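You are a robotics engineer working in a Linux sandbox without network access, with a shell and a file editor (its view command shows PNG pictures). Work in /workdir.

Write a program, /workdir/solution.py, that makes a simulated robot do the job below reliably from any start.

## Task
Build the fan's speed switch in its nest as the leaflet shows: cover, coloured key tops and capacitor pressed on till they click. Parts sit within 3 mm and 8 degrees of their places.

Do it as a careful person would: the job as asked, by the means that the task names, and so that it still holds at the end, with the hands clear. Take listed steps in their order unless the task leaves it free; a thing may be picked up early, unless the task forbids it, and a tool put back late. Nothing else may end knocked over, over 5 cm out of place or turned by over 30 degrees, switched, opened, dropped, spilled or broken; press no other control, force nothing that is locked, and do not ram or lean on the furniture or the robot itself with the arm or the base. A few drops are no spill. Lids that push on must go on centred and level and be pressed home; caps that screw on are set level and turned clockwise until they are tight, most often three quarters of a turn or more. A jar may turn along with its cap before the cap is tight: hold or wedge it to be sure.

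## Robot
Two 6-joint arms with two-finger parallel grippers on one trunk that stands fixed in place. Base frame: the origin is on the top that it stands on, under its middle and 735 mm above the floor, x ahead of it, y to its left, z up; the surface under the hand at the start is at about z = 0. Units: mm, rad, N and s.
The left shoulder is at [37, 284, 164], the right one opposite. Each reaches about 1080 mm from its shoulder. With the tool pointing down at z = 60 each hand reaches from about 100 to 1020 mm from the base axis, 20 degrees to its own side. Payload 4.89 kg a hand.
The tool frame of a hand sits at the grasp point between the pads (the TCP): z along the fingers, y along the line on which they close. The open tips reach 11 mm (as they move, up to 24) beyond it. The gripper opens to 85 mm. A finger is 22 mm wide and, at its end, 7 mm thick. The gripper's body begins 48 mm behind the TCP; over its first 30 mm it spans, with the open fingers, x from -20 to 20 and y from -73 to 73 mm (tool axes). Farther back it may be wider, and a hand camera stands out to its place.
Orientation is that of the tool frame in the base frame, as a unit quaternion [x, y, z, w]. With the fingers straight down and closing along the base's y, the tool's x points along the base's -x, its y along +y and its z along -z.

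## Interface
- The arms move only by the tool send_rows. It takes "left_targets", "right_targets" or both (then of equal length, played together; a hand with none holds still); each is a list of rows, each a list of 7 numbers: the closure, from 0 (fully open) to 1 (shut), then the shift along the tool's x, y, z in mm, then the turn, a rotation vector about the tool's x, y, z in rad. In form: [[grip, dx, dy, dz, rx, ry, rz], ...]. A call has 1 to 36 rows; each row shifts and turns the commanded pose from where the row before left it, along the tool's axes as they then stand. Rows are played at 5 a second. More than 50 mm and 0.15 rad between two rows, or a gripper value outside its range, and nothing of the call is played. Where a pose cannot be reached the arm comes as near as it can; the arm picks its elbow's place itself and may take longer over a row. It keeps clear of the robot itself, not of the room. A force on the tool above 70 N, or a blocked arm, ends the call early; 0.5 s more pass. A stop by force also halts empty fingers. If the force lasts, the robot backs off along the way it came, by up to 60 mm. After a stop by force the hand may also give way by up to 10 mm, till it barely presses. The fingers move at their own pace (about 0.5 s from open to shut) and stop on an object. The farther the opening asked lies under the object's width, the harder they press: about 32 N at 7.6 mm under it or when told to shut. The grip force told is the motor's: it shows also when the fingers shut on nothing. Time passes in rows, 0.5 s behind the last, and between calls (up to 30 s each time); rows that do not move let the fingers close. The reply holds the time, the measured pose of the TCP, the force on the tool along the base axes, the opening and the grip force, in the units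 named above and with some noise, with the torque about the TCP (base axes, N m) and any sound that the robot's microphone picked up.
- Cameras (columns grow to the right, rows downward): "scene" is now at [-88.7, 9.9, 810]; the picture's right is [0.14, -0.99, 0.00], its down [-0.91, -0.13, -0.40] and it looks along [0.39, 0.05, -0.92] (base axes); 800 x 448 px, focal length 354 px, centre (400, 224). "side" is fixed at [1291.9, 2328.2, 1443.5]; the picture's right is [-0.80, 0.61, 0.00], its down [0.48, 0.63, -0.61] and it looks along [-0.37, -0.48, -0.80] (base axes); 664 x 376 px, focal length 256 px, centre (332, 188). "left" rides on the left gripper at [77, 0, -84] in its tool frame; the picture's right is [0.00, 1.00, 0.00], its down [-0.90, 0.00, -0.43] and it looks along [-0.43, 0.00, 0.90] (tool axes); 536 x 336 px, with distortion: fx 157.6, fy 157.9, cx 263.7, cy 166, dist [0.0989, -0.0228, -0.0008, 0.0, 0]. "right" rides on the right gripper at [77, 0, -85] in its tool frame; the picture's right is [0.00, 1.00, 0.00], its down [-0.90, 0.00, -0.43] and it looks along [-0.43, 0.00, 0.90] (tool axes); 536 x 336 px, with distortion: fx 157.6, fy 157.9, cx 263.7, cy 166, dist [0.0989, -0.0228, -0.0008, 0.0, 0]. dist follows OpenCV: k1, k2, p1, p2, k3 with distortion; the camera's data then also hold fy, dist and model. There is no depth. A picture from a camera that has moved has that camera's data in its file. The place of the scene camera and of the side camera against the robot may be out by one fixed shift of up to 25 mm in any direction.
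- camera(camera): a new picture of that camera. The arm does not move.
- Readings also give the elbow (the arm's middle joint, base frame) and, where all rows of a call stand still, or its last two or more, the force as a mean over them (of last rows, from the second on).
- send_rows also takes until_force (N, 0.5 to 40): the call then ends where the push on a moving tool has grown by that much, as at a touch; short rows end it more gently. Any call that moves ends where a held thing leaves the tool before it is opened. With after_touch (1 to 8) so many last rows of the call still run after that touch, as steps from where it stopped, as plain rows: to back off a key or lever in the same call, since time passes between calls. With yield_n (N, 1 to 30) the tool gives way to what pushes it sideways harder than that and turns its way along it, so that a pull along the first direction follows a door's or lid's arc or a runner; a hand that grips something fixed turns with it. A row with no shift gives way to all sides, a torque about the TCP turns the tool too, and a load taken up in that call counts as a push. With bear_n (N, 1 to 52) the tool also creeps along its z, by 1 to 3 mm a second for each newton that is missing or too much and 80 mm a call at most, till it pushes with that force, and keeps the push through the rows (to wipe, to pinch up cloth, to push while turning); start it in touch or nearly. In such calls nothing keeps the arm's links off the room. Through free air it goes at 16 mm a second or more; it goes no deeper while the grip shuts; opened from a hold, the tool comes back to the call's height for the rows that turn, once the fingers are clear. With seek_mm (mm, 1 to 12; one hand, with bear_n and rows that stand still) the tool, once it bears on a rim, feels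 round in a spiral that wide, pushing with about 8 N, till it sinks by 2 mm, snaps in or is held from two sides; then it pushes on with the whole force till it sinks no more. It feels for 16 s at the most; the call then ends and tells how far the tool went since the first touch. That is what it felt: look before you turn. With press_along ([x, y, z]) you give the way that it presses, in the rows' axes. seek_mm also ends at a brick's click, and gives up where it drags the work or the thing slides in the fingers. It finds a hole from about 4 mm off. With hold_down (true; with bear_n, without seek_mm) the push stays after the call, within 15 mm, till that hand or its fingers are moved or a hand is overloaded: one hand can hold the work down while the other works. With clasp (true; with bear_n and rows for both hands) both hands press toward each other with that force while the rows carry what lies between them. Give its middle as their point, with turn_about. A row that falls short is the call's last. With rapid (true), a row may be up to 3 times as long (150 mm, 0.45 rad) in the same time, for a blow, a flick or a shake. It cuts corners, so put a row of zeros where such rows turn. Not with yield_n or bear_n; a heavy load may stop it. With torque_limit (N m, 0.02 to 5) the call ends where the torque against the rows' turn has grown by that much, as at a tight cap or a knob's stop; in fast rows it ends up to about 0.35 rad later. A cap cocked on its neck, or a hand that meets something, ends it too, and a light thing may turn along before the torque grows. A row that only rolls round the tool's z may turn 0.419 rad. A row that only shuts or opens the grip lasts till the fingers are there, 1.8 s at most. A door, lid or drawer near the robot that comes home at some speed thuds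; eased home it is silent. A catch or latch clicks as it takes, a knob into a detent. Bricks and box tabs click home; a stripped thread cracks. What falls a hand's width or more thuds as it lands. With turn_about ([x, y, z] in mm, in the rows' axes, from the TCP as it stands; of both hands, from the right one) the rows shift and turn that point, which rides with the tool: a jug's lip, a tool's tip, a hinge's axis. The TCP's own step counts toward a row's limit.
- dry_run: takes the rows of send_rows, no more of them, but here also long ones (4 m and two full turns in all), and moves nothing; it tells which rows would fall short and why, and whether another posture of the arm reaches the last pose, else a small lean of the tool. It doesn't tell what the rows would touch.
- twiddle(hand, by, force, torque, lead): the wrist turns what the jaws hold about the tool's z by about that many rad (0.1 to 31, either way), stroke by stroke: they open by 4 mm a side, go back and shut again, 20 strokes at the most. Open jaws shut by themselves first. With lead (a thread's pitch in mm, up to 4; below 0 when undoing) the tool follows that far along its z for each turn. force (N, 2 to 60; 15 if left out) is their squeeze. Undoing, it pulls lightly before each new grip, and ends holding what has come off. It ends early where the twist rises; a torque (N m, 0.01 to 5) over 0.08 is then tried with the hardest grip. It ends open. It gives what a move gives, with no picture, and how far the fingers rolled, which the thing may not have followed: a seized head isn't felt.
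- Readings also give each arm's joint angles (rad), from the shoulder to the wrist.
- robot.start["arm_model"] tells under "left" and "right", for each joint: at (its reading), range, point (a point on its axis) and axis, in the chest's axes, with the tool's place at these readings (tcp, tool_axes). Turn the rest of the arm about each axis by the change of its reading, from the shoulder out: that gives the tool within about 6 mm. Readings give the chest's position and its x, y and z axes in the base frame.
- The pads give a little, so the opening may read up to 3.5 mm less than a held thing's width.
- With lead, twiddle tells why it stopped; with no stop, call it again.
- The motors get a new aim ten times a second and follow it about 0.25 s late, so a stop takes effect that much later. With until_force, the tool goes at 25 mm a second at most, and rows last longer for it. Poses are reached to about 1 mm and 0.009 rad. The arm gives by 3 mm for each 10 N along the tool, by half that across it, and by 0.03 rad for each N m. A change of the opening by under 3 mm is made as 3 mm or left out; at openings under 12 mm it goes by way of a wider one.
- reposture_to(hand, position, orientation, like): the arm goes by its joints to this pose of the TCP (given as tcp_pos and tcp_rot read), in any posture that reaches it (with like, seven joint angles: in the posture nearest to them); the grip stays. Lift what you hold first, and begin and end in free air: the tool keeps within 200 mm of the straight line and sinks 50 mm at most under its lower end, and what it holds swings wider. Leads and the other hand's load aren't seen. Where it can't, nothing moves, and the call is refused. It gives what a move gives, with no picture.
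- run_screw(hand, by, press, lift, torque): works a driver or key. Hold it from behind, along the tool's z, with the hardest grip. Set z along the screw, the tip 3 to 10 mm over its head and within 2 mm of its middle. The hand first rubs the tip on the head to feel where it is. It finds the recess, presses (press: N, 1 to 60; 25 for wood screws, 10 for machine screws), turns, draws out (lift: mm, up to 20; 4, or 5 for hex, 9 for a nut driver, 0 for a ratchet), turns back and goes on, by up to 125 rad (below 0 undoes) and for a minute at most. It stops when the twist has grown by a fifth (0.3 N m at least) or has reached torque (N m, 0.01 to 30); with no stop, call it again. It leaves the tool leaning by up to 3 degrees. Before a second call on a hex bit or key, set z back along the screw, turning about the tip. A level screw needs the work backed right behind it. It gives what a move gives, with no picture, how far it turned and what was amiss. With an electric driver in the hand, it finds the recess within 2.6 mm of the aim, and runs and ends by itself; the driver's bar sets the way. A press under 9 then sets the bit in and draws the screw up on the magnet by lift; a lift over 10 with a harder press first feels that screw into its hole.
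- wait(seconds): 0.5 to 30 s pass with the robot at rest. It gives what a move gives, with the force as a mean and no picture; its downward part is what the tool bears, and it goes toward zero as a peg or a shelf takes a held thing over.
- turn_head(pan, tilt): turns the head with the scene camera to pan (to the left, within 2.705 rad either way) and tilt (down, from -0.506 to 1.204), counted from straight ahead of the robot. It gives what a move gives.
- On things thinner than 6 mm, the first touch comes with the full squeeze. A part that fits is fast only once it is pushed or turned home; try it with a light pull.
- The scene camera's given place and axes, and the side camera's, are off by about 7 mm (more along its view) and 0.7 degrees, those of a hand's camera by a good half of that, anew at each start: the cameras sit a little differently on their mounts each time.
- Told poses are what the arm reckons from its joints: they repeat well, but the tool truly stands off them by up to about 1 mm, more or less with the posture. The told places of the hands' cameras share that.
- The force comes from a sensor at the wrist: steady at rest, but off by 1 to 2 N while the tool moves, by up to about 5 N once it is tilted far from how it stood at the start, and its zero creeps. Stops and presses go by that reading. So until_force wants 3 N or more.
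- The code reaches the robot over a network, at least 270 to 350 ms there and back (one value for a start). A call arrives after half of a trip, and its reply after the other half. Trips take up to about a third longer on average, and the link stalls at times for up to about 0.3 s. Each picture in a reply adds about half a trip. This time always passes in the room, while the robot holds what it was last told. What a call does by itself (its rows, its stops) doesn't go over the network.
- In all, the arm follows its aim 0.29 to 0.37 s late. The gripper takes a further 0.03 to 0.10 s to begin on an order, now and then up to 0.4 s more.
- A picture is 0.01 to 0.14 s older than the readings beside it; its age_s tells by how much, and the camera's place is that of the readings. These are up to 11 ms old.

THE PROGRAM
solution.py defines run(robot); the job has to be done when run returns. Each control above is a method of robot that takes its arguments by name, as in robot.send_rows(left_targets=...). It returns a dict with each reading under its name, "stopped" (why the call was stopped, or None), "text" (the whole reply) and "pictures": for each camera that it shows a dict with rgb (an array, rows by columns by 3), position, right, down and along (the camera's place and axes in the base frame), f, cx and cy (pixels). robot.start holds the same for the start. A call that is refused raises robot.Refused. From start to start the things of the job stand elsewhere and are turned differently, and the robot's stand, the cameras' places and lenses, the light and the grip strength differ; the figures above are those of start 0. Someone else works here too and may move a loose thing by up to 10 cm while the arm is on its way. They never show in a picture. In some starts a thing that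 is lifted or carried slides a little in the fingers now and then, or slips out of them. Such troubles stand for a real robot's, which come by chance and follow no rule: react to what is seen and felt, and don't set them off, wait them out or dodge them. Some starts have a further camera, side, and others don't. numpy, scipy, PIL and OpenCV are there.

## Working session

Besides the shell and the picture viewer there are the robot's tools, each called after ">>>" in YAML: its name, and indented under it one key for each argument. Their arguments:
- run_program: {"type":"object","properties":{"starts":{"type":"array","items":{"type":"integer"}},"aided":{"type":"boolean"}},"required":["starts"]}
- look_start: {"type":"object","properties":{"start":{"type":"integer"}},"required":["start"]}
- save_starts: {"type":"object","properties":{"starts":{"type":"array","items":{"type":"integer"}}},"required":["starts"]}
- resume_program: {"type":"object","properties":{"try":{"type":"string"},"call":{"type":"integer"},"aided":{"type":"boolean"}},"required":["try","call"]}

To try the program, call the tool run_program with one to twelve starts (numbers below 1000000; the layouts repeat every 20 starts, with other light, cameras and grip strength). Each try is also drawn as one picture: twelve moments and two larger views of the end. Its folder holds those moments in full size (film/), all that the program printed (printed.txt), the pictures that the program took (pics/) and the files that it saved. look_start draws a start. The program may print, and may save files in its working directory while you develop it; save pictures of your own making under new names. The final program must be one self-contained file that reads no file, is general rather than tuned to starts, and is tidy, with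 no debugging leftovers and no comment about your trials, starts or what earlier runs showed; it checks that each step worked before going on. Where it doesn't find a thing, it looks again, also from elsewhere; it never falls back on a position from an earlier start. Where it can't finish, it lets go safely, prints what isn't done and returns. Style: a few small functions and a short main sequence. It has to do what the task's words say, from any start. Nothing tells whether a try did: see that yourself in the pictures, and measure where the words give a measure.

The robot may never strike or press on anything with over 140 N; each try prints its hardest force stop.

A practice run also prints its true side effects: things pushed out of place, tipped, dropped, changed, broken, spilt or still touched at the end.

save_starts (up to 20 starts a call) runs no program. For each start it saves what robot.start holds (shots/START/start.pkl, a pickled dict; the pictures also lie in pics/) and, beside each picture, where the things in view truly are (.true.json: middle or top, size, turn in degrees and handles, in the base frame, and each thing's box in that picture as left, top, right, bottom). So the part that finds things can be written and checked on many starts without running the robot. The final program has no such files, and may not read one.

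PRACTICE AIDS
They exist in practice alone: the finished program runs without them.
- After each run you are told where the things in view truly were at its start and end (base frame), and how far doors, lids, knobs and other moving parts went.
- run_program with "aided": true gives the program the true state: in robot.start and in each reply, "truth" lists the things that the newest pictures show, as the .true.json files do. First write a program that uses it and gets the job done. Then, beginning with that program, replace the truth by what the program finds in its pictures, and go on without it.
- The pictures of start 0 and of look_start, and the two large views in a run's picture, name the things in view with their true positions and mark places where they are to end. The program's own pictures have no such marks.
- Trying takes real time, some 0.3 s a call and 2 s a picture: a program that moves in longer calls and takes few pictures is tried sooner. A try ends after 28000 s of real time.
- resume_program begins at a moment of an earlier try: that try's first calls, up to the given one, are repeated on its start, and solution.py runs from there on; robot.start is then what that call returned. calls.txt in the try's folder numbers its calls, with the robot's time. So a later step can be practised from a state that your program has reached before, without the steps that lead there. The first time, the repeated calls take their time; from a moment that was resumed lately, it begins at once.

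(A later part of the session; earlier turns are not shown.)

```bash
cd /workdir; d=$(ls -d runs/* | tail -1); grep -v "seed\|  view" $d/log.txt | cut -c1-230 | head -120
```

```text
[1]     >> None ["left joints allow a turn about the tool's z of: [3.142, -2.793]"] gap 85.2 tip [531.9 178.5 310.4]
[2]     >> None ["left joints allow a turn about the tool's z of: [2.618, -3.316]"] gap 85.2 tip [399.8 399.7 249.9]
[3]     >> None ["right joints allow a turn about the tool's z of: [3.142, -2.793]"] gap 85.2 tip [ 596.2 -385.3  310.3]
[4]     >> None ["right joints allow a turn about the tool's z of: [3.316, -2.618]"] gap 85.2 tip [ 400.  -399.6  249.9]
[6]     >> None ["right joints allow a turn about the tool's z of: [3.316, -2.618]"] gap 85.2 tip [ 399.9 -399.5  249.8]
[7]     >> None ["right joints allow a turn about the tool's z of: [2.269, -3.665]"] gap 0.0 tip [360.3   0.4 178.9]
[10]     >> None ["right joints allow a turn about the tool's z of: [2.443, -3.491]"] gap 0.0 tip [398.  -33.5 188.4]
[13]     >> None ["right joints allow a turn about the tool's z of: [2.269, -3.665]"] gap 0.0 tip [406.9  35.8  83.6]
[16]     >> None ["right joints allow a turn about the tool's z of: [2.618, -3.316]"] gap 0.0 tip [387.8 -84.1  54. ]
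[19]     >> None ["right joints allow a turn about the tool's z of: [2.269, -3.665]"] gap 0.0 tip [357.4 -33.9  54.2]
[22]     >> None ["right joints allow a turn about the tool's z of: [0.873, -5.061]"] gap 0.0 tip [ 387.7 -104.5   68.9]
[25]     >> None ["right joints allow a turn about the tool's z of: [0.698, -5.236]"] gap 0.0 tip [357.8 -29.3  58.5]
[28]     >> None ["right joints allow a turn about the tool's z of: [3.142, -2.793]"] gap 0.0 tip [393.6   1.4 128.6]
[31]     >> None ["right joints allow a turn about the tool's z of: [3.84, -2.094]"] gap 0.0 tip [357.  -34.4  48.8]
[34]     >> None ["right joints allow a turn about the tool's z of: [3.84, -2.094]"] gap 0.0 tip [357.   47.3  60.6]
[37]     >> None ["right joints allow a turn about the tool's z of: [3.665, -2.269]"] gap 0.0 tip [357.7  85.8 128.8]
[38] right site [360.5  50.1   1.4] 0.1 mount [ 2.   1.  -4.7 -0.2  0.1  0.4]
[39]     >> None ["right joints allow a turn about the tool's z of: [3.316, -2.618]"] gap 0.0 tip [ 399.5 -399.5  249.5]
[41]     >> None ["left joints allow a turn about the tool's z of: [2.618, -3.316]"] gap 85.2 tip [400.  399.7 250. ]
[42]     >> None ["left joints allow a turn about the tool's z of: [3.665, -2.269]"] gap 0.0 tip [360.1  -0.5 180.6]
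[45]     >> None ["left joints allow a turn about the tool's z of: [3.665, -2.269]"] gap 0.0 tip [397.2 -36.7 190.3]
[48]     >> None ["left joints allow a turn about the tool's z of: [3.491, -2.443]"] gap 0.0 tip [407.5  33.5  85.6]
[51]     >> None ["left joints allow a turn about the tool's z of: [3.665, -2.443]"] gap 0.0 tip [387.6 -86.4  55.3]
[54]     >> None ["left joints allow a turn about the tool's z of: [3.84, -2.094]"] gap 0.0 tip [357.9 -36.5  55.5]
[57]     >> None ["left joints allow a turn about the tool's z of: [2.269, -3.84]"] gap 0.0 tip [ 387.4 -106.6   69.9]
[60]     >> None ["left joints allow a turn about the tool's z of: [2.094, -3.84]"] gap 0.0 tip [357.7 -31.4  60.3]
[63]     >> None ["left joints allow a turn about the tool's z of: [4.363, -1.571]"] gap 0.0 tip [392.9  -1.6 130.1]
[66]     >> None ["left joints allow a turn about the tool's z of: [5.236, -0.698]"] gap 0.0 tip [357.3 -36.6  50.2]
[69]     >> None ["left joints allow a turn about the tool's z of: [5.236, -0.873]"] gap 0.0 tip [357.8  45.   62.1]
[72]     >> None ["left joints allow a turn about the tool's z of: [5.061, -0.873]"] gap 0.0 tip [357.9  83.3 130.3]
[73] left site [360.2  50.2   0.7] 0.01 mount [ 2.6 -1.2  1.2 -0.   0.5 -0.4]
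[75]     >> None ["left joints allow a turn about the tool's z of: [3.316, -2.618]"] gap 0.0 tip [460.5 109.1 115.9]
[78]     >> None ["left joints allow a turn about the tool's z of: [3.491, -2.443]"] gap 0.0 tip [260.7 109.5 109.8]
[81]     >> None ["left joints allow a turn about the tool's z of: [2.967, -2.967]"] gap 0.0 tip [254.2 299.5 104.7]
[84]     >> None ["left joints allow a turn about the tool's z of: [2.618, -3.316]"] gap 0.0 tip [335.2 399.8 109.4]
[87]     >> None ["left joints allow a turn about the tool's z of: [2.967, -3.142]"] gap 0.0 tip [460.2 329.6 115.3]
[89]     >> None ["left joints allow a turn about the tool's z of: [2.618, -3.316]"] gap 0.0 tip [399.8 399.  249.8]
[91]     >> None ["right joints allow a turn about the tool's z of: [2.618, -3.316]"] gap 0.0 tip [ 460.4 -110.4  114.1]
[94]     >> None ["right joints allow a turn about the tool's z of: [2.443, -3.491]"] gap 0.0 tip [ 260.4 -110.2  108.4]
[97]     >> None ["right joints allow a turn about the tool's z of: [2.967, -2.967]"] gap 0.0 tip [ 254.8 -300.3  104.5]
[100]     >> None ["right joints allow a turn about the tool's z of: [3.316, -2.618]"] gap 0.0 tip [ 335.6 -400.1  109.1]
[103]     >> None ["right joints allow a turn about the tool's z of: [3.142, -2.967]"] gap 0.0 tip [ 460.4 -330.1  115.1]
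[104] survey [('cover', 0, 455, -251), ('yellow', 0, 357, -253), ('red ke', 0, 375, -120), ('green ', 0, 355, -305), ('contac', 0, 375, 228), ('capaci', 90, 318, 233), ('plunge', 0, 223, -156), ('plunge', 0, 294, -163), ('plunge',
[105]     >> None ["right joints allow a turn about the tool's z of: [3.316, -2.618]"] gap 0.0 tip [ 399.5 -399.6  250.1]
[107]     >> None ["left joints allow a turn about the tool's z of: [2.618, -3.316]"] gap 0.0 tip [459.5 228.   65.4]
[110]     >> None ["left joints allow a turn about the tool's z of: [2.793, -3.142]"] gap 0.0 tip [378.9 172.4  66.2]
[111] contact strip ('x', 0) [375.2 239.4  19.7] -0.1 l 0.96 ERR [ 0.2 -0.6  0.7] tilt 0
[113]     >> None ["left joints allow a turn about the tool's z of: [2.793, -3.142]"] gap 0.0 tip [378.8 172.2  66.2]
[114]     >> None ["left joints allow a turn about the tool's z of: [4.712, -1.222]"] gap 16.1 tip [374.4 239.3  56.3]
[115]     >> None ["left joints allow a turn about the tool's z of: [4.712, -1.222]"] gap 16.1 tip [374.5 239.5  20.7]
[116]     >> None ["left joints allow a turn about the tool's z of: [4.712, -1.222]"] gap 1.9 tip [374.5 239.5  20.5]
[116]   gripped left Pose(tip=array([375.1, 240.2,  19.7]), yaw=np.float64(90.00881352360523), pitch=0) gap 1.9 want 2 F [0.4 0.1 0.4]
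[117]     >> None ["left joints allow a turn about the tool's z of: [5.061, -0.873]"] gap 1.9 tip [274.7 126.4  70.2]
[118]   in hand [-0.8  0.1  0. ] likeness 0.8909449
[119]     >> None ["left joints allow a turn about the tool's z of: [5.236, -0.873]"] gap 1.9 tip [345.6  48.7  61. ]
[120]     >> None ["left joints allow a turn about the tool's z of: [5.236, -0.873]"] gap 1.9 tip [345.8  48.9  60.9]
[121]     >> None ["left joints allow a turn about the tool's z of: [5.236, -0.873]"] gap 1.9 tip [345.8  48.7  57.2]
[122]     >> None ["left joints allow a turn about the tool's z of: [5.236, -0.873]"] gap 1.9 tip [345.8  48.8  57. ]
[123]     >> None ["left joints allow a turn about the tool's z of: [5.236, -0.873]"] gap 1.9 tip [346.4  50.2  57.8]
[124]     >> None ["left joints allow a turn about the tool's z of: [5.236, -0.873]"] gap 1.9 tip [346.4  50.2  57.8]
[125]     >> None ["left joints allow a turn about the tool's z of: [5.236, -0.873]"] gap 1.9 tip [346.2  50.3  58.4]
[126]     >> None ["left joints allow a turn about the tool's z of: [5.236, -0.873]"] gap 1.9 tip [345.8  48.8  56.8]
[127]     >> None ["left joints allow a turn about the tool's z of: [5.236, -0.873]"] gap 1.9 tip [345.2  49.6  57.7]
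[128]     >> None ["left joints allow a turn about the tool's z of: [5.236, -0.873]"] gap 1.9 tip [346.4  49.   57.4]
[129]     >> None ["left joints allow a turn about the tool's z of: [5.236, -0.873]"] gap 1.9 tip [346.2  49.   55.3]
[130]     >> None ["left joints allow a turn about the tool's z of: [5.236, -0.873]"] gap 1.9 tip [346.3  49.2  53.3]
[131]     >> None ["left joints allow a turn about the tool's z of: [5.236, -0.873]"] gap 1.9 tip [346.4  48.9  51. ]
[132]     >> None ["left joints allow a turn about the tool's z of: [5.236, -0.873]"] gap 1.9 tip [346.4  48.9  48.9]
[133]     >> None ["left joints allow a turn about the tool's z of: [5.236, -0.873]"] gap 1.9 tip [346.2  49.   46.9]
[134]     >> None ["left joints allow a turn about the tool's z of: [5.236, -0.873]"] gap 1.9 tip [346.4  49.   45.7]
[135]     >> None ["left joints allow a turn about the tool's z of: [5.236, -0.873]"] gap 1.9 tip [346.3  49.   43.4]
[136]     >> None ["left joints allow a turn about the tool's z of: [5.236, -0.873]"] gap 1.9 tip [346.6  48.8  41.4]
[137]     >> None ["left joints allow a turn about the tool's z of: [5.236, -0.873]"] gap 1.9 tip [346.5  48.9  39.2]
[138]     >> None ["left joints allow a turn about the tool's z of: [5.236, -0.873]"] gap 1.9 tip [346.3  49.1  37.1]
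[139]     >> None ["left joints allow a turn about the tool's z of: [5.236, -0.873]"] gap 1.9 tip [346.3  48.9  35. ]
[140]     >> None ["left joints allow a turn about the tool's z of: [5.236, -0.873]"] gap 1.9 tip [346.4  48.9  32.8]
[141]     >> None ["left joints allow a turn about the tool's z of: [5.236, -0.873]"] gap 1.9 tip [346.3  49.1  30.7]
[142]     >> None ["left joints allow a turn about the tool's z of: [5.236, -0.873]"] gap 1.9 tip [346.   48.9  29.6]
[143]     >> None ["left joints allow a turn about the tool's z of: [5.236, -0.873]"] gap 1.9 tip [346.2  48.9  27.4]
[144]     >> None ["left joints allow a turn about the tool's z of: [5.236, -0.873]"] gap 1.9 tip [346.3  48.9  26.4]
[144]     probe [0. 0.] left [ 0.4 -0.4  1.7] F [-0.1  0.4 -0.1]
[144]   seated [ 0.4 -0.4  1.7] click 0
[145]     >> None ["left joints allow a turn about the tool's z of: [5.236, -0.873]"] gap 7.9 tip [346.3  48.9  26.4]
[146]     >> None ["left joints allow a turn about the tool's z of: [5.236, -0.873]"] gap 7.9 tip [346.1  49.1  46.4]
[148]     >> None ["left joints allow a turn about the tool's z of: [5.236, -0.873]"] gap 7.9 tip [346.1  49.1  63.3]
[149]     >> None ["left joints allow a turn about the tool's z of: [2.618, -3.316]"] gap 0.0 tip [515.8 250.3  65.4]
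[152]     >> None ["left joints allow a turn about the tool's z of: [2.793, -3.142]"] gap 0.0 tip [440.5 186.6  65.8]
[153] latch bar ('x', 0) [430.2 239.4  19.7] 0.1 l 0.88 ERR [ 0.2 -0.6  0.7] tilt 0
[155]     >> None ["left joints allow a turn about the tool's z of: [2.793, -3.142]"] gap 0.0 tip [440.7 186.7  65.8]
[156]     >> None ["left joints allow a turn about the tool's z of: [4.712, -1.222]"] gap 16.1 tip [429.5 240.8  56.8]
[157]     >> None ["left joints allow a turn about the tool's z of: [4.712, -1.222]"] gap 16.1 tip [429.5 240.5  20.6]
[158]     >> None ["left joints allow a turn about the tool's z of: [4.712, -1.222]"] gap 1.9 tip [429.5 240.5  20.6]
[158]   gripped left Pose(tip=array([430.1, 240.2,  19.7]), yaw=np.float64(90.00881352360523), pitch=0) gap 1.9 want 2 F [ 0.5 -0.5  0.8]
[159]     >> None ["left joints allow a turn about the tool's z of: [5.061, -0.873]"] gap 1.9 tip [274.2 127.1  70.4]
[160]   in hand [-1.6  0.2  0. ] likeness 0.7887067
[161]     >> None ["left joints allow a turn about the tool's z of: [5.061, -0.873]"] gap 1.9 tip [374.5  48.1  60.5]
[162]     >> None ["left joints allow a turn about the tool's z of: [5.061, -0.873]"] gap 1.9 tip [374.2  48.3  60.6]
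[163]     >> None ["left joints allow a turn about the tool's z of: [5.061, -0.873]"] gap 1.9 tip [374.1  48.2  57.4]
[164]     >> None ["left joints allow a turn about the tool's z of: [5.061, -0.873]"] gap 1.9 tip [374.3  48.2  57.1]
[165]     >> None ["left joints allow a turn about the tool's z of: [5.061, -0.873]"] gap 1.9 tip [374.8  49.7  56.8]
[166]     >> None ["left joints allow a turn about the tool's z of: [5.061, -0.873]"] gap 1.9 tip [374.9  49.6  56.9]
[167]     >> None ["left joints allow a turn about the tool's z of: [5.061, -0.873]"] gap 1.9 tip [374.8  49.7  57.9]
[168]     >> None ["left joints allow a turn about the tool's z of: [5.061, -0.873]"] gap 1.9 tip [374.6  48.   57.5]
[169]     >> None ["left joints allow a turn about the tool's z of: [5.061, -0.873]"] gap 1.9 tip [374.6  47.9  57.2]
[170]     >> None ["left joints allow a turn about the tool's z of: [5.061, -0.873]"] gap 1.9 tip [374.1  49.2  57.2]
[171]     >> None ["left joints allow a turn about the tool's z of: [5.061, -0.873]"] gap 1.9 tip [374.2  48.9  55.2]
[172]     >> None ["left joints allow a turn about the tool's z of: [5.061, -0.873]"] gap 1.9 tip [374.1  48.7  53.6]
[173]     >> None ["left joints allow a turn about the tool's z of: [5.061, -0.873]"] gap 1.9 tip [374.4  48.7  53.1]
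[174]     >> None ["left joints allow a turn about the tool's z of: [5.061, -0.873]"] gap 1.9 tip [374.4  48.6  53.1]
[174]     probe [0. 0.] left [-0.1  0.1 28.4] F [-0.2  0.9  4.2]
[175]     >> None ["left joints allow a turn about the tool's z of: [5.061, -0.873]"] gap 1.9 tip [374.2  49.2  58. ]
[176]     >> None ["left joints allow a turn about the tool's z of: [5.061, -0.873]"] gap 1.9 tip [375.1  47.3  56.7]
[177]     >> None ["left joints allow a turn about the tool's z of: [5.061, -0.873]"] gap 1.9 tip [373.9  47.6  56.4]
[178]     >> None ["left joints allow a turn about the tool's z of: [5.061, -0.873]"] gap 1.9 tip [374.9  48.2  57.1]
[179]     >> None ["left joints allow a turn about the tool's z of: [5.061, -0.873]"] gap 1.9 tip [374.9  48.3  54.8]
[180]     >> None ["left joints allow a turn about the tool's z of: [5.061, -0.873]"] gap 1.9 tip [375.   47.9  53.4]
[181]     >> None ["left joints allow a turn about the tool's z of: [5.061, -0.873]"] gap 1.9 tip [375.1  47.8  53. ]
[182]     >> None ["left joints allow a turn about the tool's z of: [5.061, -0.873]"] gap 1.9 tip [375.1  47.7  52.9]
[182]     probe [ 0.  -0.9] left [ 0.6 -0.8 28.2] F [0.1 0.9 4.3]
[183]     >> None ["left joints allow a turn about the tool's z of: [5.061, -0.873]"] gap 1.9 tip [375.   48.1  57.8]
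```

```bash
cd /workdir
d=runs/015_start16; grep -v "seed\|  view\|joints allow[^']*\"\] gap" $d/log.txt | awk '/probe/{n++; last=$0; next} /press /{next} {if(n){print "      ("n" probes) " substr(last,1,90); n=0} print substr($0,1,150)}' | sed 's/np.float64//; s/array//; s/Pose(tip=//' | head -130; sed -n '1p;104p;144p;500p;1000p;1500p;2000p;2400p' $d/calls.txt | cut -c1-100; ls -l --time-style=full-iso $d/v00{1,9}.pkl $d/v0{2,3,4,5,6,7,8}0.pkl | cut -c30-
```

```text
[1]     >> None ["left joints allow a turn about the tool's z of: [3.142, -2.793]"] gap 85.2 tip [531.9 178.5 310.4]
[2]     >> None ["left joints allow a turn about the tool's z of: [2.618, -3.316]"] gap 85.2 tip [399.8 399.7 249.9]
[3]     >> None ["right joints allow a turn about the tool's z of: [3.142, -2.793]"] gap 85.2 tip [ 596.2 -385.3  310.3]
[4]     >> None ["right joints allow a turn about the tool's z of: [3.316, -2.618]"] gap 85.2 tip [ 400.  -399.6  249.9]
[6]     >> None ["right joints allow a turn about the tool's z of: [3.316, -2.618]"] gap 85.2 tip [ 399.9 -399.5  249.8]
[7]     >> None ["right joints allow a turn about the tool's z of: [2.269, -3.665]"] gap 0.0 tip [360.3   0.4 178.9]
[10]     >> None ["right joints allow a turn about the tool's z of: [2.443, -3.491]"] gap 0.0 tip [398.  -33.5 188.4]
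[13]     >> None ["right joints allow a turn about the tool's z of: [2.269, -3.665]"] gap 0.0 tip [406.9  35.8  83.6]
[16]     >> None ["right joints allow a turn about the tool's z of: [2.618, -3.316]"] gap 0.0 tip [387.8 -84.1  54. ]
[19]     >> None ["right joints allow a turn about the tool's z of: [2.269, -3.665]"] gap 0.0 tip [357.4 -33.9  54.2]
[22]     >> None ["right joints allow a turn about the tool's z of: [0.873, -5.061]"] gap 0.0 tip [ 387.7 -104.5   68.9]
[25]     >> None ["right joints allow a turn about the tool's z of: [0.698, -5.236]"] gap 0.0 tip [357.8 -29.3  58.5]
[28]     >> None ["right joints allow a turn about the tool's z of: [3.142, -2.793]"] gap 0.0 tip [393.6   1.4 128.6]
[31]     >> None ["right joints allow a turn about the tool's z of: [3.84, -2.094]"] gap 0.0 tip [357.  -34.4  48.8]
[34]     >> None ["right joints allow a turn about the tool's z of: [3.84, -2.094]"] gap 0.0 tip [357.   47.3  60.6]
[37]     >> None ["right joints allow a turn about the tool's z of: [3.665, -2.269]"] gap 0.0 tip [357.7  85.8 128.8]
[38] right site [360.5  50.1   1.4] 0.1 mount [ 2.   1.  -4.7 -0.2  0.1  0.4]
[39]     >> None ["right joints allow a turn about the tool's z of: [3.316, -2.618]"] gap 0.0 tip [ 399.5 -399.5  249.5]
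[41]     >> None ["left joints allow a turn about the tool's z of: [2.618, -3.316]"] gap 85.2 tip [400.  399.7 250. ]
[42]     >> None ["left joints allow a turn about the tool's z of: [3.665, -2.269]"] gap 0.0 tip [360.1  -0.5 180.6]
[45]     >> None ["left joints allow a turn about the tool's z of: [3.665, -2.269]"] gap 0.0 tip [397.2 -36.7 190.3]
[48]     >> None ["left joints allow a turn about the tool's z of: [3.491, -2.443]"] gap 0.0 tip [407.5  33.5  85.6]
[51]     >> None ["left joints allow a turn about the tool's z of: [3.665, -2.443]"] gap 0.0 tip [387.6 -86.4  55.3]
[54]     >> None ["left joints allow a turn about the tool's z of: [3.84, -2.094]"] gap 0.0 tip [357.9 -36.5  55.5]
[57]     >> None ["left joints allow a turn about the tool's z of: [2.269, -3.84]"] gap 0.0 tip [ 387.4 -106.6   69.9]
[60]     >> None ["left joints allow a turn about the tool's z of: [2.094, -3.84]"] gap 0.0 tip [357.7 -31.4  60.3]
[63]     >> None ["left joints allow a turn about the tool's z of: [4.363, -1.571]"] gap 0.0 tip [392.9  -1.6 130.1]
[66]     >> None ["left joints allow a turn about the tool's z of: [5.236, -0.698]"] gap 0.0 tip [357.3 -36.6  50.2]
[69]     >> None ["left joints allow a turn about the tool's z of: [5.236, -0.873]"] gap 0.0 tip [357.8  45.   62.1]
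[72]     >> None ["left joints allow a turn about the tool's z of: [5.061, -0.873]"] gap 0.0 tip [357.9  83.3 130.3]
[73] left site [360.2  50.2   0.7] 0.01 mount [ 2.6 -1.2  1.2 -0.   0.5 -0.4]
[75]     >> None ["left joints allow a turn about the tool's z of: [3.316, -2.618]"] gap 0.0 tip [460.5 109.1 115.9]
[78]     >> None ["left joints allow a turn about the tool's z of: [3.491, -2.443]"] gap 0.0 tip [260.7 109.5 109.8]
[81]     >> None ["left joints allow a turn about the tool's z of: [2.967, -2.967]"] gap 0.0 tip [254.2 299.5 104.7]
[84]     >> None ["left joints allow a turn about the tool's z of: [2.618, -3.316]"] gap 0.0 tip [335.2 399.8 109.4]
[87]     >> None ["left joints allow a turn about the tool's z of: [2.967, -3.142]"] gap 0.0 tip [460.2 329.6 115.3]
[89]     >> None ["left joints allow a turn about the tool's z of: [2.618, -3.316]"] gap 0.0 tip [399.8 399.  249.8]
[91]     >> None ["right joints allow a turn about the tool's z of: [2.618, -3.316]"] gap 0.0 tip [ 460.4 -110.4  114.1]
[94]     >> None ["right joints allow a turn about the tool's z of: [2.443, -3.491]"] gap 0.0 tip [ 260.4 -110.2  108.4]
[97]     >> None ["right joints allow a turn about the tool's z of: [2.967, -2.967]"] gap 0.0 tip [ 254.8 -300.3  104.5]
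[100]     >> None ["right joints allow a turn about the tool's z of: [3.316, -2.618]"] gap 0.0 tip [ 335.6 -400.1  109.1]
[103]     >> None ["right joints allow a turn about the tool's z of: [3.142, -2.967]"] gap 0.0 tip [ 460.4 -330.1  115.1]
[104] survey [('cover', 0, 455, -251), ('yellow', 0, 357, -253), ('red ke', 0, 375, -120), ('green ', 0, 355, -305), ('contac', 0, 375, 228), ('capaci
[105]     >> None ["right joints allow a turn about the tool's z of: [3.316, -2.618]"] gap 0.0 tip [ 399.5 -399.6  250.1]
[107]     >> None ["left joints allow a turn about the tool's z of: [2.618, -3.316]"] gap 0.0 tip [459.5 228.   65.4]
[110]     >> None ["left joints allow a turn about the tool's z of: [2.793, -3.142]"] gap 0.0 tip [378.9 172.4  66.2]
[111] contact strip ('x', 0) [375.2 239.4  19.7] -0.1 l 0.96 ERR [ 0.2 -0.6  0.7] tilt 0
[113]     >> None ["left joints allow a turn about the tool's z of: [2.793, -3.142]"] gap 0.0 tip [378.8 172.2  66.2]
[114]     >> None ["left joints allow a turn about the tool's z of: [4.712, -1.222]"] gap 16.1 tip [374.4 239.3  56.3]
[115]     >> None ["left joints allow a turn about the tool's z of: [4.712, -1.222]"] gap 16.1 tip [374.5 239.5  20.7]
[116]     >> None ["left joints allow a turn about the tool's z of: [4.712, -1.222]"] gap 1.9 tip [374.5 239.5  20.5]
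[116]   gripped left ([375.1, 240.2,  19.7]), yaw=(90.00881352360523), pitch=0) gap 1.9 want 2 F [0.4 0.1 0.4]
[117]     >> None ["left joints allow a turn about the tool's z of: [5.061, -0.873]"] gap 1.9 tip [274.7 126.4  70.2]
[118]   in hand [-0.8  0.1  0. ] likeness 0.8909449
[119]     >> None ["left joints allow a turn about the tool's z of: [5.236, -0.873]"] gap 1.9 tip [345.6  48.7  61. ]
[120]     >> None ["left joints allow a turn about the tool's z of: [5.236, -0.873]"] gap 1.9 tip [345.8  48.9  60.9]
[121]     >> None ["left joints allow a turn about the tool's z of: [5.236, -0.873]"] gap 1.9 tip [345.8  48.7  57.2]
[122]     >> None ["left joints allow a turn about the tool's z of: [5.236, -0.873]"] gap 1.9 tip [345.8  48.8  57. ]
[123]     >> None ["left joints allow a turn about the tool's z of: [5.236, -0.873]"] gap 1.9 tip [346.4  50.2  57.8]
[124]     >> None ["left joints allow a turn about the tool's z of: [5.236, -0.873]"] gap 1.9 tip [346.4  50.2  57.8]
[125]     >> None ["left joints allow a turn about the tool's z of: [5.236, -0.873]"] gap 1.9 tip [346.2  50.3  58.4]
[126]     >> None ["left joints allow a turn about the tool's z of: [5.236, -0.873]"] gap 1.9 tip [345.8  48.8  56.8]
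[127]     >> None ["left joints allow a turn about the tool's z of: [5.236, -0.873]"] gap 1.9 tip [345.2  49.6  57.7]
[128]     >> None ["left joints allow a turn about the tool's z of: [5.236, -0.873]"] gap 1.9 tip [346.4  49.   57.4]
[129]     >> None ["left joints allow a turn about the tool's z of: [5.236, -0.873]"] gap 1.9 tip [346.2  49.   55.3]
[130]     >> None ["left joints allow a turn about the tool's z of: [5.236, -0.873]"] gap 1.9 tip [346.3  49.2  53.3]
[131]     >> None ["left joints allow a turn about the tool's z of: [5.236, -0.873]"] gap 1.9 tip [346.4  48.9  51. ]
[132]     >> None ["left joints allow a turn about the tool's z of: [5.236, -0.873]"] gap 1.9 tip [346.4  48.9  48.9]
[133]     >> None ["left joints allow a turn about the tool's z of: [5.236, -0.873]"] gap 1.9 tip [346.2  49.   46.9]
[134]     >> None ["left joints allow a turn about the tool's z of: [5.236, -0.873]"] gap 1.9 tip [346.4  49.   45.7]
[135]     >> None ["left joints allow a turn about the tool's z of: [5.236, -0.873]"] gap 1.9 tip [346.3  49.   43.4]
[136]     >> None ["left joints allow a turn about the tool's z of: [5.236, -0.873]"] gap 1.9 tip [346.6  48.8  41.4]
[137]     >> None ["left joints allow a turn about the tool's z of: [5.236, -0.873]"] gap 1.9 tip [346.5  48.9  39.2]
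[138]     >> None ["left joints allow a turn about the tool's z of: [5.236, -0.873]"] gap 1.9 tip [346.3  49.1  37.1]
[139]     >> None ["left joints allow a turn about the tool's z of: [5.236, -0.873]"] gap 1.9 tip [346.3  48.9  35. ]
[140]     >> None ["left joints allow a turn about the tool's z of: [5.236, -0.873]"] gap 1.9 tip [346.4  48.9  32.8]
[141]     >> None ["left joints allow a turn about the tool's z of: [5.236, -0.873]"] gap 1.9 tip [346.3  49.1  30.7]
[142]     >> None ["left joints allow a turn about the tool's z of: [5.236, -0.873]"] gap 1.9 tip [346.   48.9  29.6]
[143]     >> None ["left joints allow a turn about the tool's z of: [5.236, -0.873]"] gap 1.9 tip [346.2  48.9  27.4]
[144]     >> None ["left joints allow a turn about the tool's z of: [5.236, -0.873]"] gap 1.9 tip [346.3  48.9  26.4]
      (1 probes) [144]     probe [0. 0.] left [ 0.4 -0.4  1.7] F [-0.1  0.4 -0.1]
[144]   seated [ 0.4 -0.4  1.7] click 0
[145]     >> None ["left joints allow a turn about the tool's z of: [5.236, -0.873]"] gap 7.9 tip [346.3  48.9  26.4]
[146]     >> None ["left joints allow a turn about the tool's z of: [5.236, -0.873]"] gap 7.9 tip [346.1  49.1  46.4]
[148]     >> None ["left joints allow a turn about the tool's z of: [5.236, -0.873]"] gap 7.9 tip [346.1  49.1  63.3]
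[149]     >> None ["left joints allow a turn about the tool's z of: [2.618, -3.316]"] gap 0.0 tip [515.8 250.3  65.4]
[152]     >> None ["left joints allow a turn about the tool's z of: [2.793, -3.142]"] gap 0.0 tip [440.5 186.6  65.8]
[153] latch bar ('x', 0) [430.2 239.4  19.7] 0.1 l 0.88 ERR [ 0.2 -0.6  0.7] tilt 0
[155]     >> None ["left joints allow a turn about the tool's z of: [2.793, -3.142]"] gap 0.0 tip [440.7 186.7  65.8]
[156]     >> None ["left joints allow a turn about the tool's z of: [4.712, -1.222]"] gap 16.1 tip [429.5 240.8  56.8]
[157]     >> None ["left joints allow a turn about the tool's z of: [4.712, -1.222]"] gap 16.1 tip [429.5 240.5  20.6]
[158]     >> None ["left joints allow a turn about the tool's z of: [4.712, -1.222]"] gap 1.9 tip [429.5 240.5  20.6]
[158]   gripped left ([430.1, 240.2,  19.7]), yaw=(90.00881352360523), pitch=0) gap 1.9 want 2 F [ 0.5 -0.5  0.8]
[159]     >> None ["left joints allow a turn about the tool's z of: [5.061, -0.873]"] gap 1.9 tip [274.2 127.1  70.4]
[160]   in hand [-1.6  0.2  0. ] likeness 0.7887067
[161]     >> None ["left joints allow a turn about the tool's z of: [5.061, -0.873]"] gap 1.9 tip [374.5  48.1  60.5]
[162]     >> None ["left joints allow a turn about the tool's z of: [5.061, -0.873]"] gap 1.9 tip [374.2  48.3  60.6]
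[163]     >> None ["left joints allow a turn about the tool's z of: [5.061, -0.873]"] gap 1.9 tip [374.1  48.2  57.4]
[164]     >> None ["left joints allow a turn about the tool's z of: [5.061, -0.873]"] gap 1.9 tip [374.3  48.2  57.1]
[165]     >> None ["left joints allow a turn about the tool's z of: [5.061, -0.873]"] gap 1.9 tip [374.8  49.7  56.8]
[166]     >> None ["left joints allow a turn about the tool's z of: [5.061, -0.873]"] gap 1.9 tip [374.9  49.6  56.9]
[167]     >> None ["left joints allow a turn about the tool's z of: [5.061, -0.873]"] gap 1.9 tip [374.8  49.7  57.9]
[168]     >> None ["left joints allow a turn about the tool's z of: [5.061, -0.873]"] gap 1.9 tip [374.6  48.   57.5]
[169]     >> None ["left joints allow a turn about the tool's z of: [5.061, -0.873]"] gap 1.9 tip [374.6  47.9  57.2]
[170]     >> None ["left joints allow a turn about the tool's z of: [5.061, -0.873]"] gap 1.9 tip [374.1  49.2  57.2]
[171]     >> None ["left joints allow a turn about the tool's z of: [5.061, -0.873]"] gap 1.9 tip [374.2  48.9  55.2]
[172]     >> None ["left joints allow a turn about the tool's z of: [5.061, -0.873]"] gap 1.9 tip [374.1  48.7  53.6]
[173]     >> None ["left joints allow a turn about the tool's z of: [5.061, -0.873]"] gap 1.9 tip [374.4  48.7  53.1]
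[174]     >> None ["left joints allow a turn about the tool's z of: [5.061, -0.873]"] gap 1.9 tip [374.4  48.6  53.1]
      (1 probes) [174]     probe [0. 0.] left [-0.1  0.1 28.4] F [-0.2  0.9  4.2]
[175]     >> None ["left joints allow a turn about the tool's z of: [5.061, -0.873]"] gap 1.9 tip [374.2  49.2  58. ]
[176]     >> None ["left joints allow a turn about the tool's z of: [5.061, -0.873]"] gap 1.9 tip [375.1  47.3  56.7]
[177]     >> None ["left joints allow a turn about the tool's z of: [5.061, -0.873]"] gap 1.9 tip [373.9  47.6  56.4]
[178]     >> None ["left joints allow a turn about the tool's z of: [5.061, -0.873]"] gap 1.9 tip [374.9  48.2  57.1]
[179]     >> None ["left joints allow a turn about the tool's z of: [5.061, -0.873]"] gap 1.9 tip [374.9  48.3  54.8]
[180]     >> None ["left joints allow a turn about the tool's z of: [5.061, -0.873]"] gap 1.9 tip [375.   47.9  53.4]
[181]     >> None ["left joints allow a turn about the tool's z of: [5.061, -0.873]"] gap 1.9 tip [375.1  47.8  53. ]
[182]     >> None ["left joints allow a turn about the tool's z of: [5.061, -0.873]"] gap 1.9 tip [375.1  47.7  52.9]
      (1 probes) [182]     probe [ 0.  -0.9] left [ 0.6 -0.8 28.2] F [0.1 0.9 4.3]
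[183]     >> None ["left joints allow a turn about the tool's z of: [5.061, -0.873]"] gap 1.9 tip [375.   48.1  57.8]
[184]     >> None ["left joints allow a turn about the tool's z of: [5.061, -0.873]"] gap 1.9 tip [374.6  49.   56.6]
[185]     >> None ["left joints allow a turn about the tool's z of: [5.061, -0.873]"] gap 1.9 tip [374.4  49.5  56.2]
[186]     >> None ["left joints allow a turn about the tool's z of: [5.061, -0.873]"] gap 1.9 tip [374.3  49.6  54.1]
[187]     >> None ["left joints allow a turn about the tool's z of: [5.061, -0.873]"] gap 1.9 tip [374.3  49.6  53. ]
[188]     >> None ["left joints allow a turn about the tool's z of: [5.061, -0.873]"] gap 1.9 tip [374.4  49.6  52.5]
[189]     >> None ["left joints allow a turn about the tool's z of: [5.061, -0.873]"] gap 1.9 tip [374.3  49.5  52.3]
      (1 probes) [189]     probe [0.  0.9] left [-0.2  1.  27.6] F [0.1 0.7 4.3]
[190]     >> None ["left joints allow a turn about the tool's z of: [5.061, -0.873]"] gap 1.9 tip [374.   49.7  56.9]
[191]     >> None ["left joints allow a turn about the tool's z of: [5.061, -0.873]"] gap 1.9 tip [373.2  48.2  55.7]
[192]     >> None ["left joints allow a turn about the tool's z of: [5.061, -0.873]"] gap 1.9 tip [373.3  48.2  55.6]
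1 1.0 s send_rows
104 132.9 s camera
144 224.0 s send_rows
500 689.5 s send_rows
1000 1433.1 s send_rows
1500 2094.6 s send_rows
2000 2759.3 s send_rows
2400 3289.2 s send_rows
21 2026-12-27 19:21:25.967219136 +0000 runs/015_start16/v001.pkl
18 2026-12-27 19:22:06.527417651 +0000 runs/015_start16/v009.pkl
86 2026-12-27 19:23:46.178403276 +0000 runs/015_start16/v020.pkl
66 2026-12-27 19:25:04.680807439 +0000 runs/015_start16/v030.pkl
61 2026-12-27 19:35:40.524831508 +0000 runs/015_start16/v040.pkl
99 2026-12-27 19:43:25.381314399 +0000 runs/015_start16/v050.pkl
34 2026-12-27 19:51:04.059133713 +0000 runs/015_start16/v060.pkl
13 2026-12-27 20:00:47.052970694 +0000 runs/015_start16/v070.pkl
37 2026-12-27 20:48:40.073901902 +0000 runs/015_start16/v080.pkl
```

```bash
cd /workdir; wc -l src/*
```

```text
   66 src/10_base.py
  117 src/20_arm.py
  146 src/30_view.py
  224 src/40_parts.py
  165 src/50_bench.py
  144 src/60_grasp.py
  158 src/70_fit.py
   40 src/99_dev.py
 1060 total
```

```bash
cd /workdir; cat src/10_base.py src/20_arm.py
```

```text
"""Builds the fan's speed switch in its nest, guided by the two hand cameras and by touch.

Lengths are in mm and angles in degrees. A tool pose is the point between the shut fingertips
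with a yaw and a pitch; at yaw 0 and pitch 0 the fingers point down and close along y.
"""
from collections import namedtuple

import cv2
import numpy as np
from scipy.optimize import least_squares
from scipy.spatial import ConvexHull
from scipy.spatial.transform import Rotation

UP = np.array([0.0, 0.0, 1.0])
TIP = 24.4              # the shut fingertips' reach beyond the TCP
BOARD_TOP = 12.0
SOCKET_HOLES = np.array([[-9.0, -82.0, 27.0], [9.0, -82.0, 27.0]])      # in the housing's frame

Pose = namedtuple("Pose", "tip yaw pitch")


class Failed(Exception):
    """The job cannot go on."""


def turn(axis, angle):
    return Rotation.from_euler(axis, angle, degrees=True).as_matrix()


def heading(yaw):
    return turn("z", yaw)[:, 0]


def azimuth(vector):
    return np.degrees(np.arctan2(vector[1], vector[0]))


def wrap(angle):
    return (angle + 180) % 360 - 180


def tool_axes(pose):
    return turn("z", pose.yaw) @ np.diag([-1.0, 1.0, -1.0]) @ turn("y", pose.pitch)


def tcp_of(pose):
    return pose.tip - TIP * tool_axes(pose)[:, 2]


def at_height(pose, z):
    return pose._replace(tip=np.array([pose.tip[0], pose.tip[1], z]))


class Frame:
    """An upright frame: the housing's, with its origin on the table under the housing's middle."""

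    def __init__(self, origin, yaw):
        self.origin, self.yaw = np.array(origin, float), yaw

    def world(self, points):
        return np.asarray(points, float) @ turn("z", self.yaw).T + self.origin

    def local(self, points):
        return (np.asarray(points, float) - self.origin) @ turn("z", self.yaw)


# ---------------------------------------------------------------- the arms

class Arm:
    """One arm with its gripper and camera. `pose` is what it was last told, `tip` where it is."""

    def __init__(self, robot, name):
        self.robot, self.name = robot, name
        self.side = 1 if name == "left" else -1
        self.base = np.array([60.0, 420.0 * self.side, 0.0])
        self.heard = ""
        self.read(robot.start)
        self.pose = self.measured_pose()
        self.opening = self.gap
        self.mount = None       # the camera's place and tilt on the hand
        self.site = None        # the housing's frame as this arm sees it

    def read(self, reply):
        self.tcp = np.array(reply[self.name + "_tcp_pos"], float)
        self.axes = Rotation.from_quat(reply[self.name + "_tcp_rot"]).as_matrix()
        self.tip = self.tcp + TIP * self.axes[:, 2]
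        self.force = np.array(reply[self.name + "_ft_force"], float)
        self.gap = reply[self.name + "_finger_gap"]

    def measured_pose(self):
        yaw = azimuth(self.axes[:, 1]) - 90
        return Pose(self.tip, wrap(yaw), np.degrees(np.arcsin(self.axes[2, 0])))

    def rows(self, poses, stride=40.0, swing=8.0):
        """Rows that lead from the commanded pose through the given ones."""
        rows, last = [], self.pose
        for goal in poses:
            start, shift = last, np.linalg.norm(tcp_of(goal) - tcp_of(last))
            angle = np.hypot(goal.yaw - last.yaw, goal.pitch - last.pitch)
            count = int(max(1, np.ceil(shift / stride), np.ceil(angle / swing)))
            for share in np.arange(1, count + 1) / count:
                step = Pose(*(a + share * (b - a) for a, b in zip(start, goal)))
                back = tool_axes(last).T
                spin = Rotation.from_matrix(back @ tool_axes(step)).as_rotvec()
                rows.append([max(1 - self.opening / 85, 0), *(back @ (tcp_of(step) - tcp_of(last))), *spin])
                last = step
        return [[float(value) for value in row] for row in rows]

    def send(self, rows, **options):
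        reply = self.robot.send_rows(**{self.name + "_targets": rows}, **options)
        self.read(reply)
        note(self, reply)  #DEV
        self.heard += " ".join(line for line in reply["text"].splitlines() if line.startswith("heard"))
        return reply

    def move(self, *poses, stride=40.0, **options):
        """Goes through the poses; False if the arm was stopped on the way."""
        rows = self.rows(poses, stride)
        for first in range(0, len(rows), 36):
            if self.send(rows[first:first + 36], **options)["stopped"]:
                turning = any(pose[1:] != self.pose[1:] for pose in poses)
                self.pose = self.resume_pose() if turning else self.pose._replace(tip=self.tip)
                return False
        self.pose = poses[-1]
        return True

    def resume_pose(self):
        pose = self.measured_pose()
        return pose._replace(yaw=self.pose.yaw + wrap(pose.yaw - self.pose.yaw))

    def facing(self, pose):
        """The same pose, with its yaw counted so that the wrist turns least from pointing away from the base."""
        outward = azimuth(pose.tip - self.base)
        return pose._replace(yaw=outward + wrap(pose.yaw - outward))

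    def may_reach(self, pose):
        wrist = pose.tip - 230 * tool_axes(pose)[:, 2]
        return np.linalg.norm((wrist - self.base)[:2]) > 215

    def can_reach(self, *poses):
        rows = self.rows(poses, stride=120.0, swing=30.0)
        try:
            return "every row is in reach" in self.robot.dry_run(**{self.name + "_targets": rows})["text"]
        except self.robot.Refused:
            return False

    def jaws(self, opening):
        self.opening = opening
        self.move(self.pose)

    def shift(self, by, **options):
        return self.move(self.pose._replace(tip=self.pose.tip + by), **options)

    def settle(self, pose):
        """Comes down on a pose from just above it, which leaves the least sideways error, and checks that."""
        for _ in range(3):
            self.move(pose._replace(tip=pose.tip + 3 * UP), pose)
            error = (self.tip - pose.tip) * [1, 1, 0]
            if np.linalg.norm(error) < 0.3:
                break
            self.pose = pose._replace(tip=pose.tip + error)

    def feel(self):
        """The upward force on the tool once it has come to rest."""
        self.move(self.pose, self.pose)
        return self.force[2]

    def lower(self, z, idle, limit=2.0, step=2.0):
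        """Goes down to z in short steps; False if it is pushed back by more than the limit before."""
        while self.pose.tip[2] > z + 0.01:
            below = at_height(self.pose, max(z, self.pose.tip[2] - step))
            if not self.move(below, below) or self.force[2] - idle > limit and self.feel() - idle > limit:
                return False
        return True

    def look(self):
        view = View(self.robot.camera(camera=self.name)["pictures"][self.name], self.tcp, self.tip)
        if self.mount is None:
            self.mount = view.told_mount()
        keep(self, view)  #DEV
        return view.mounted(self.mount)
```

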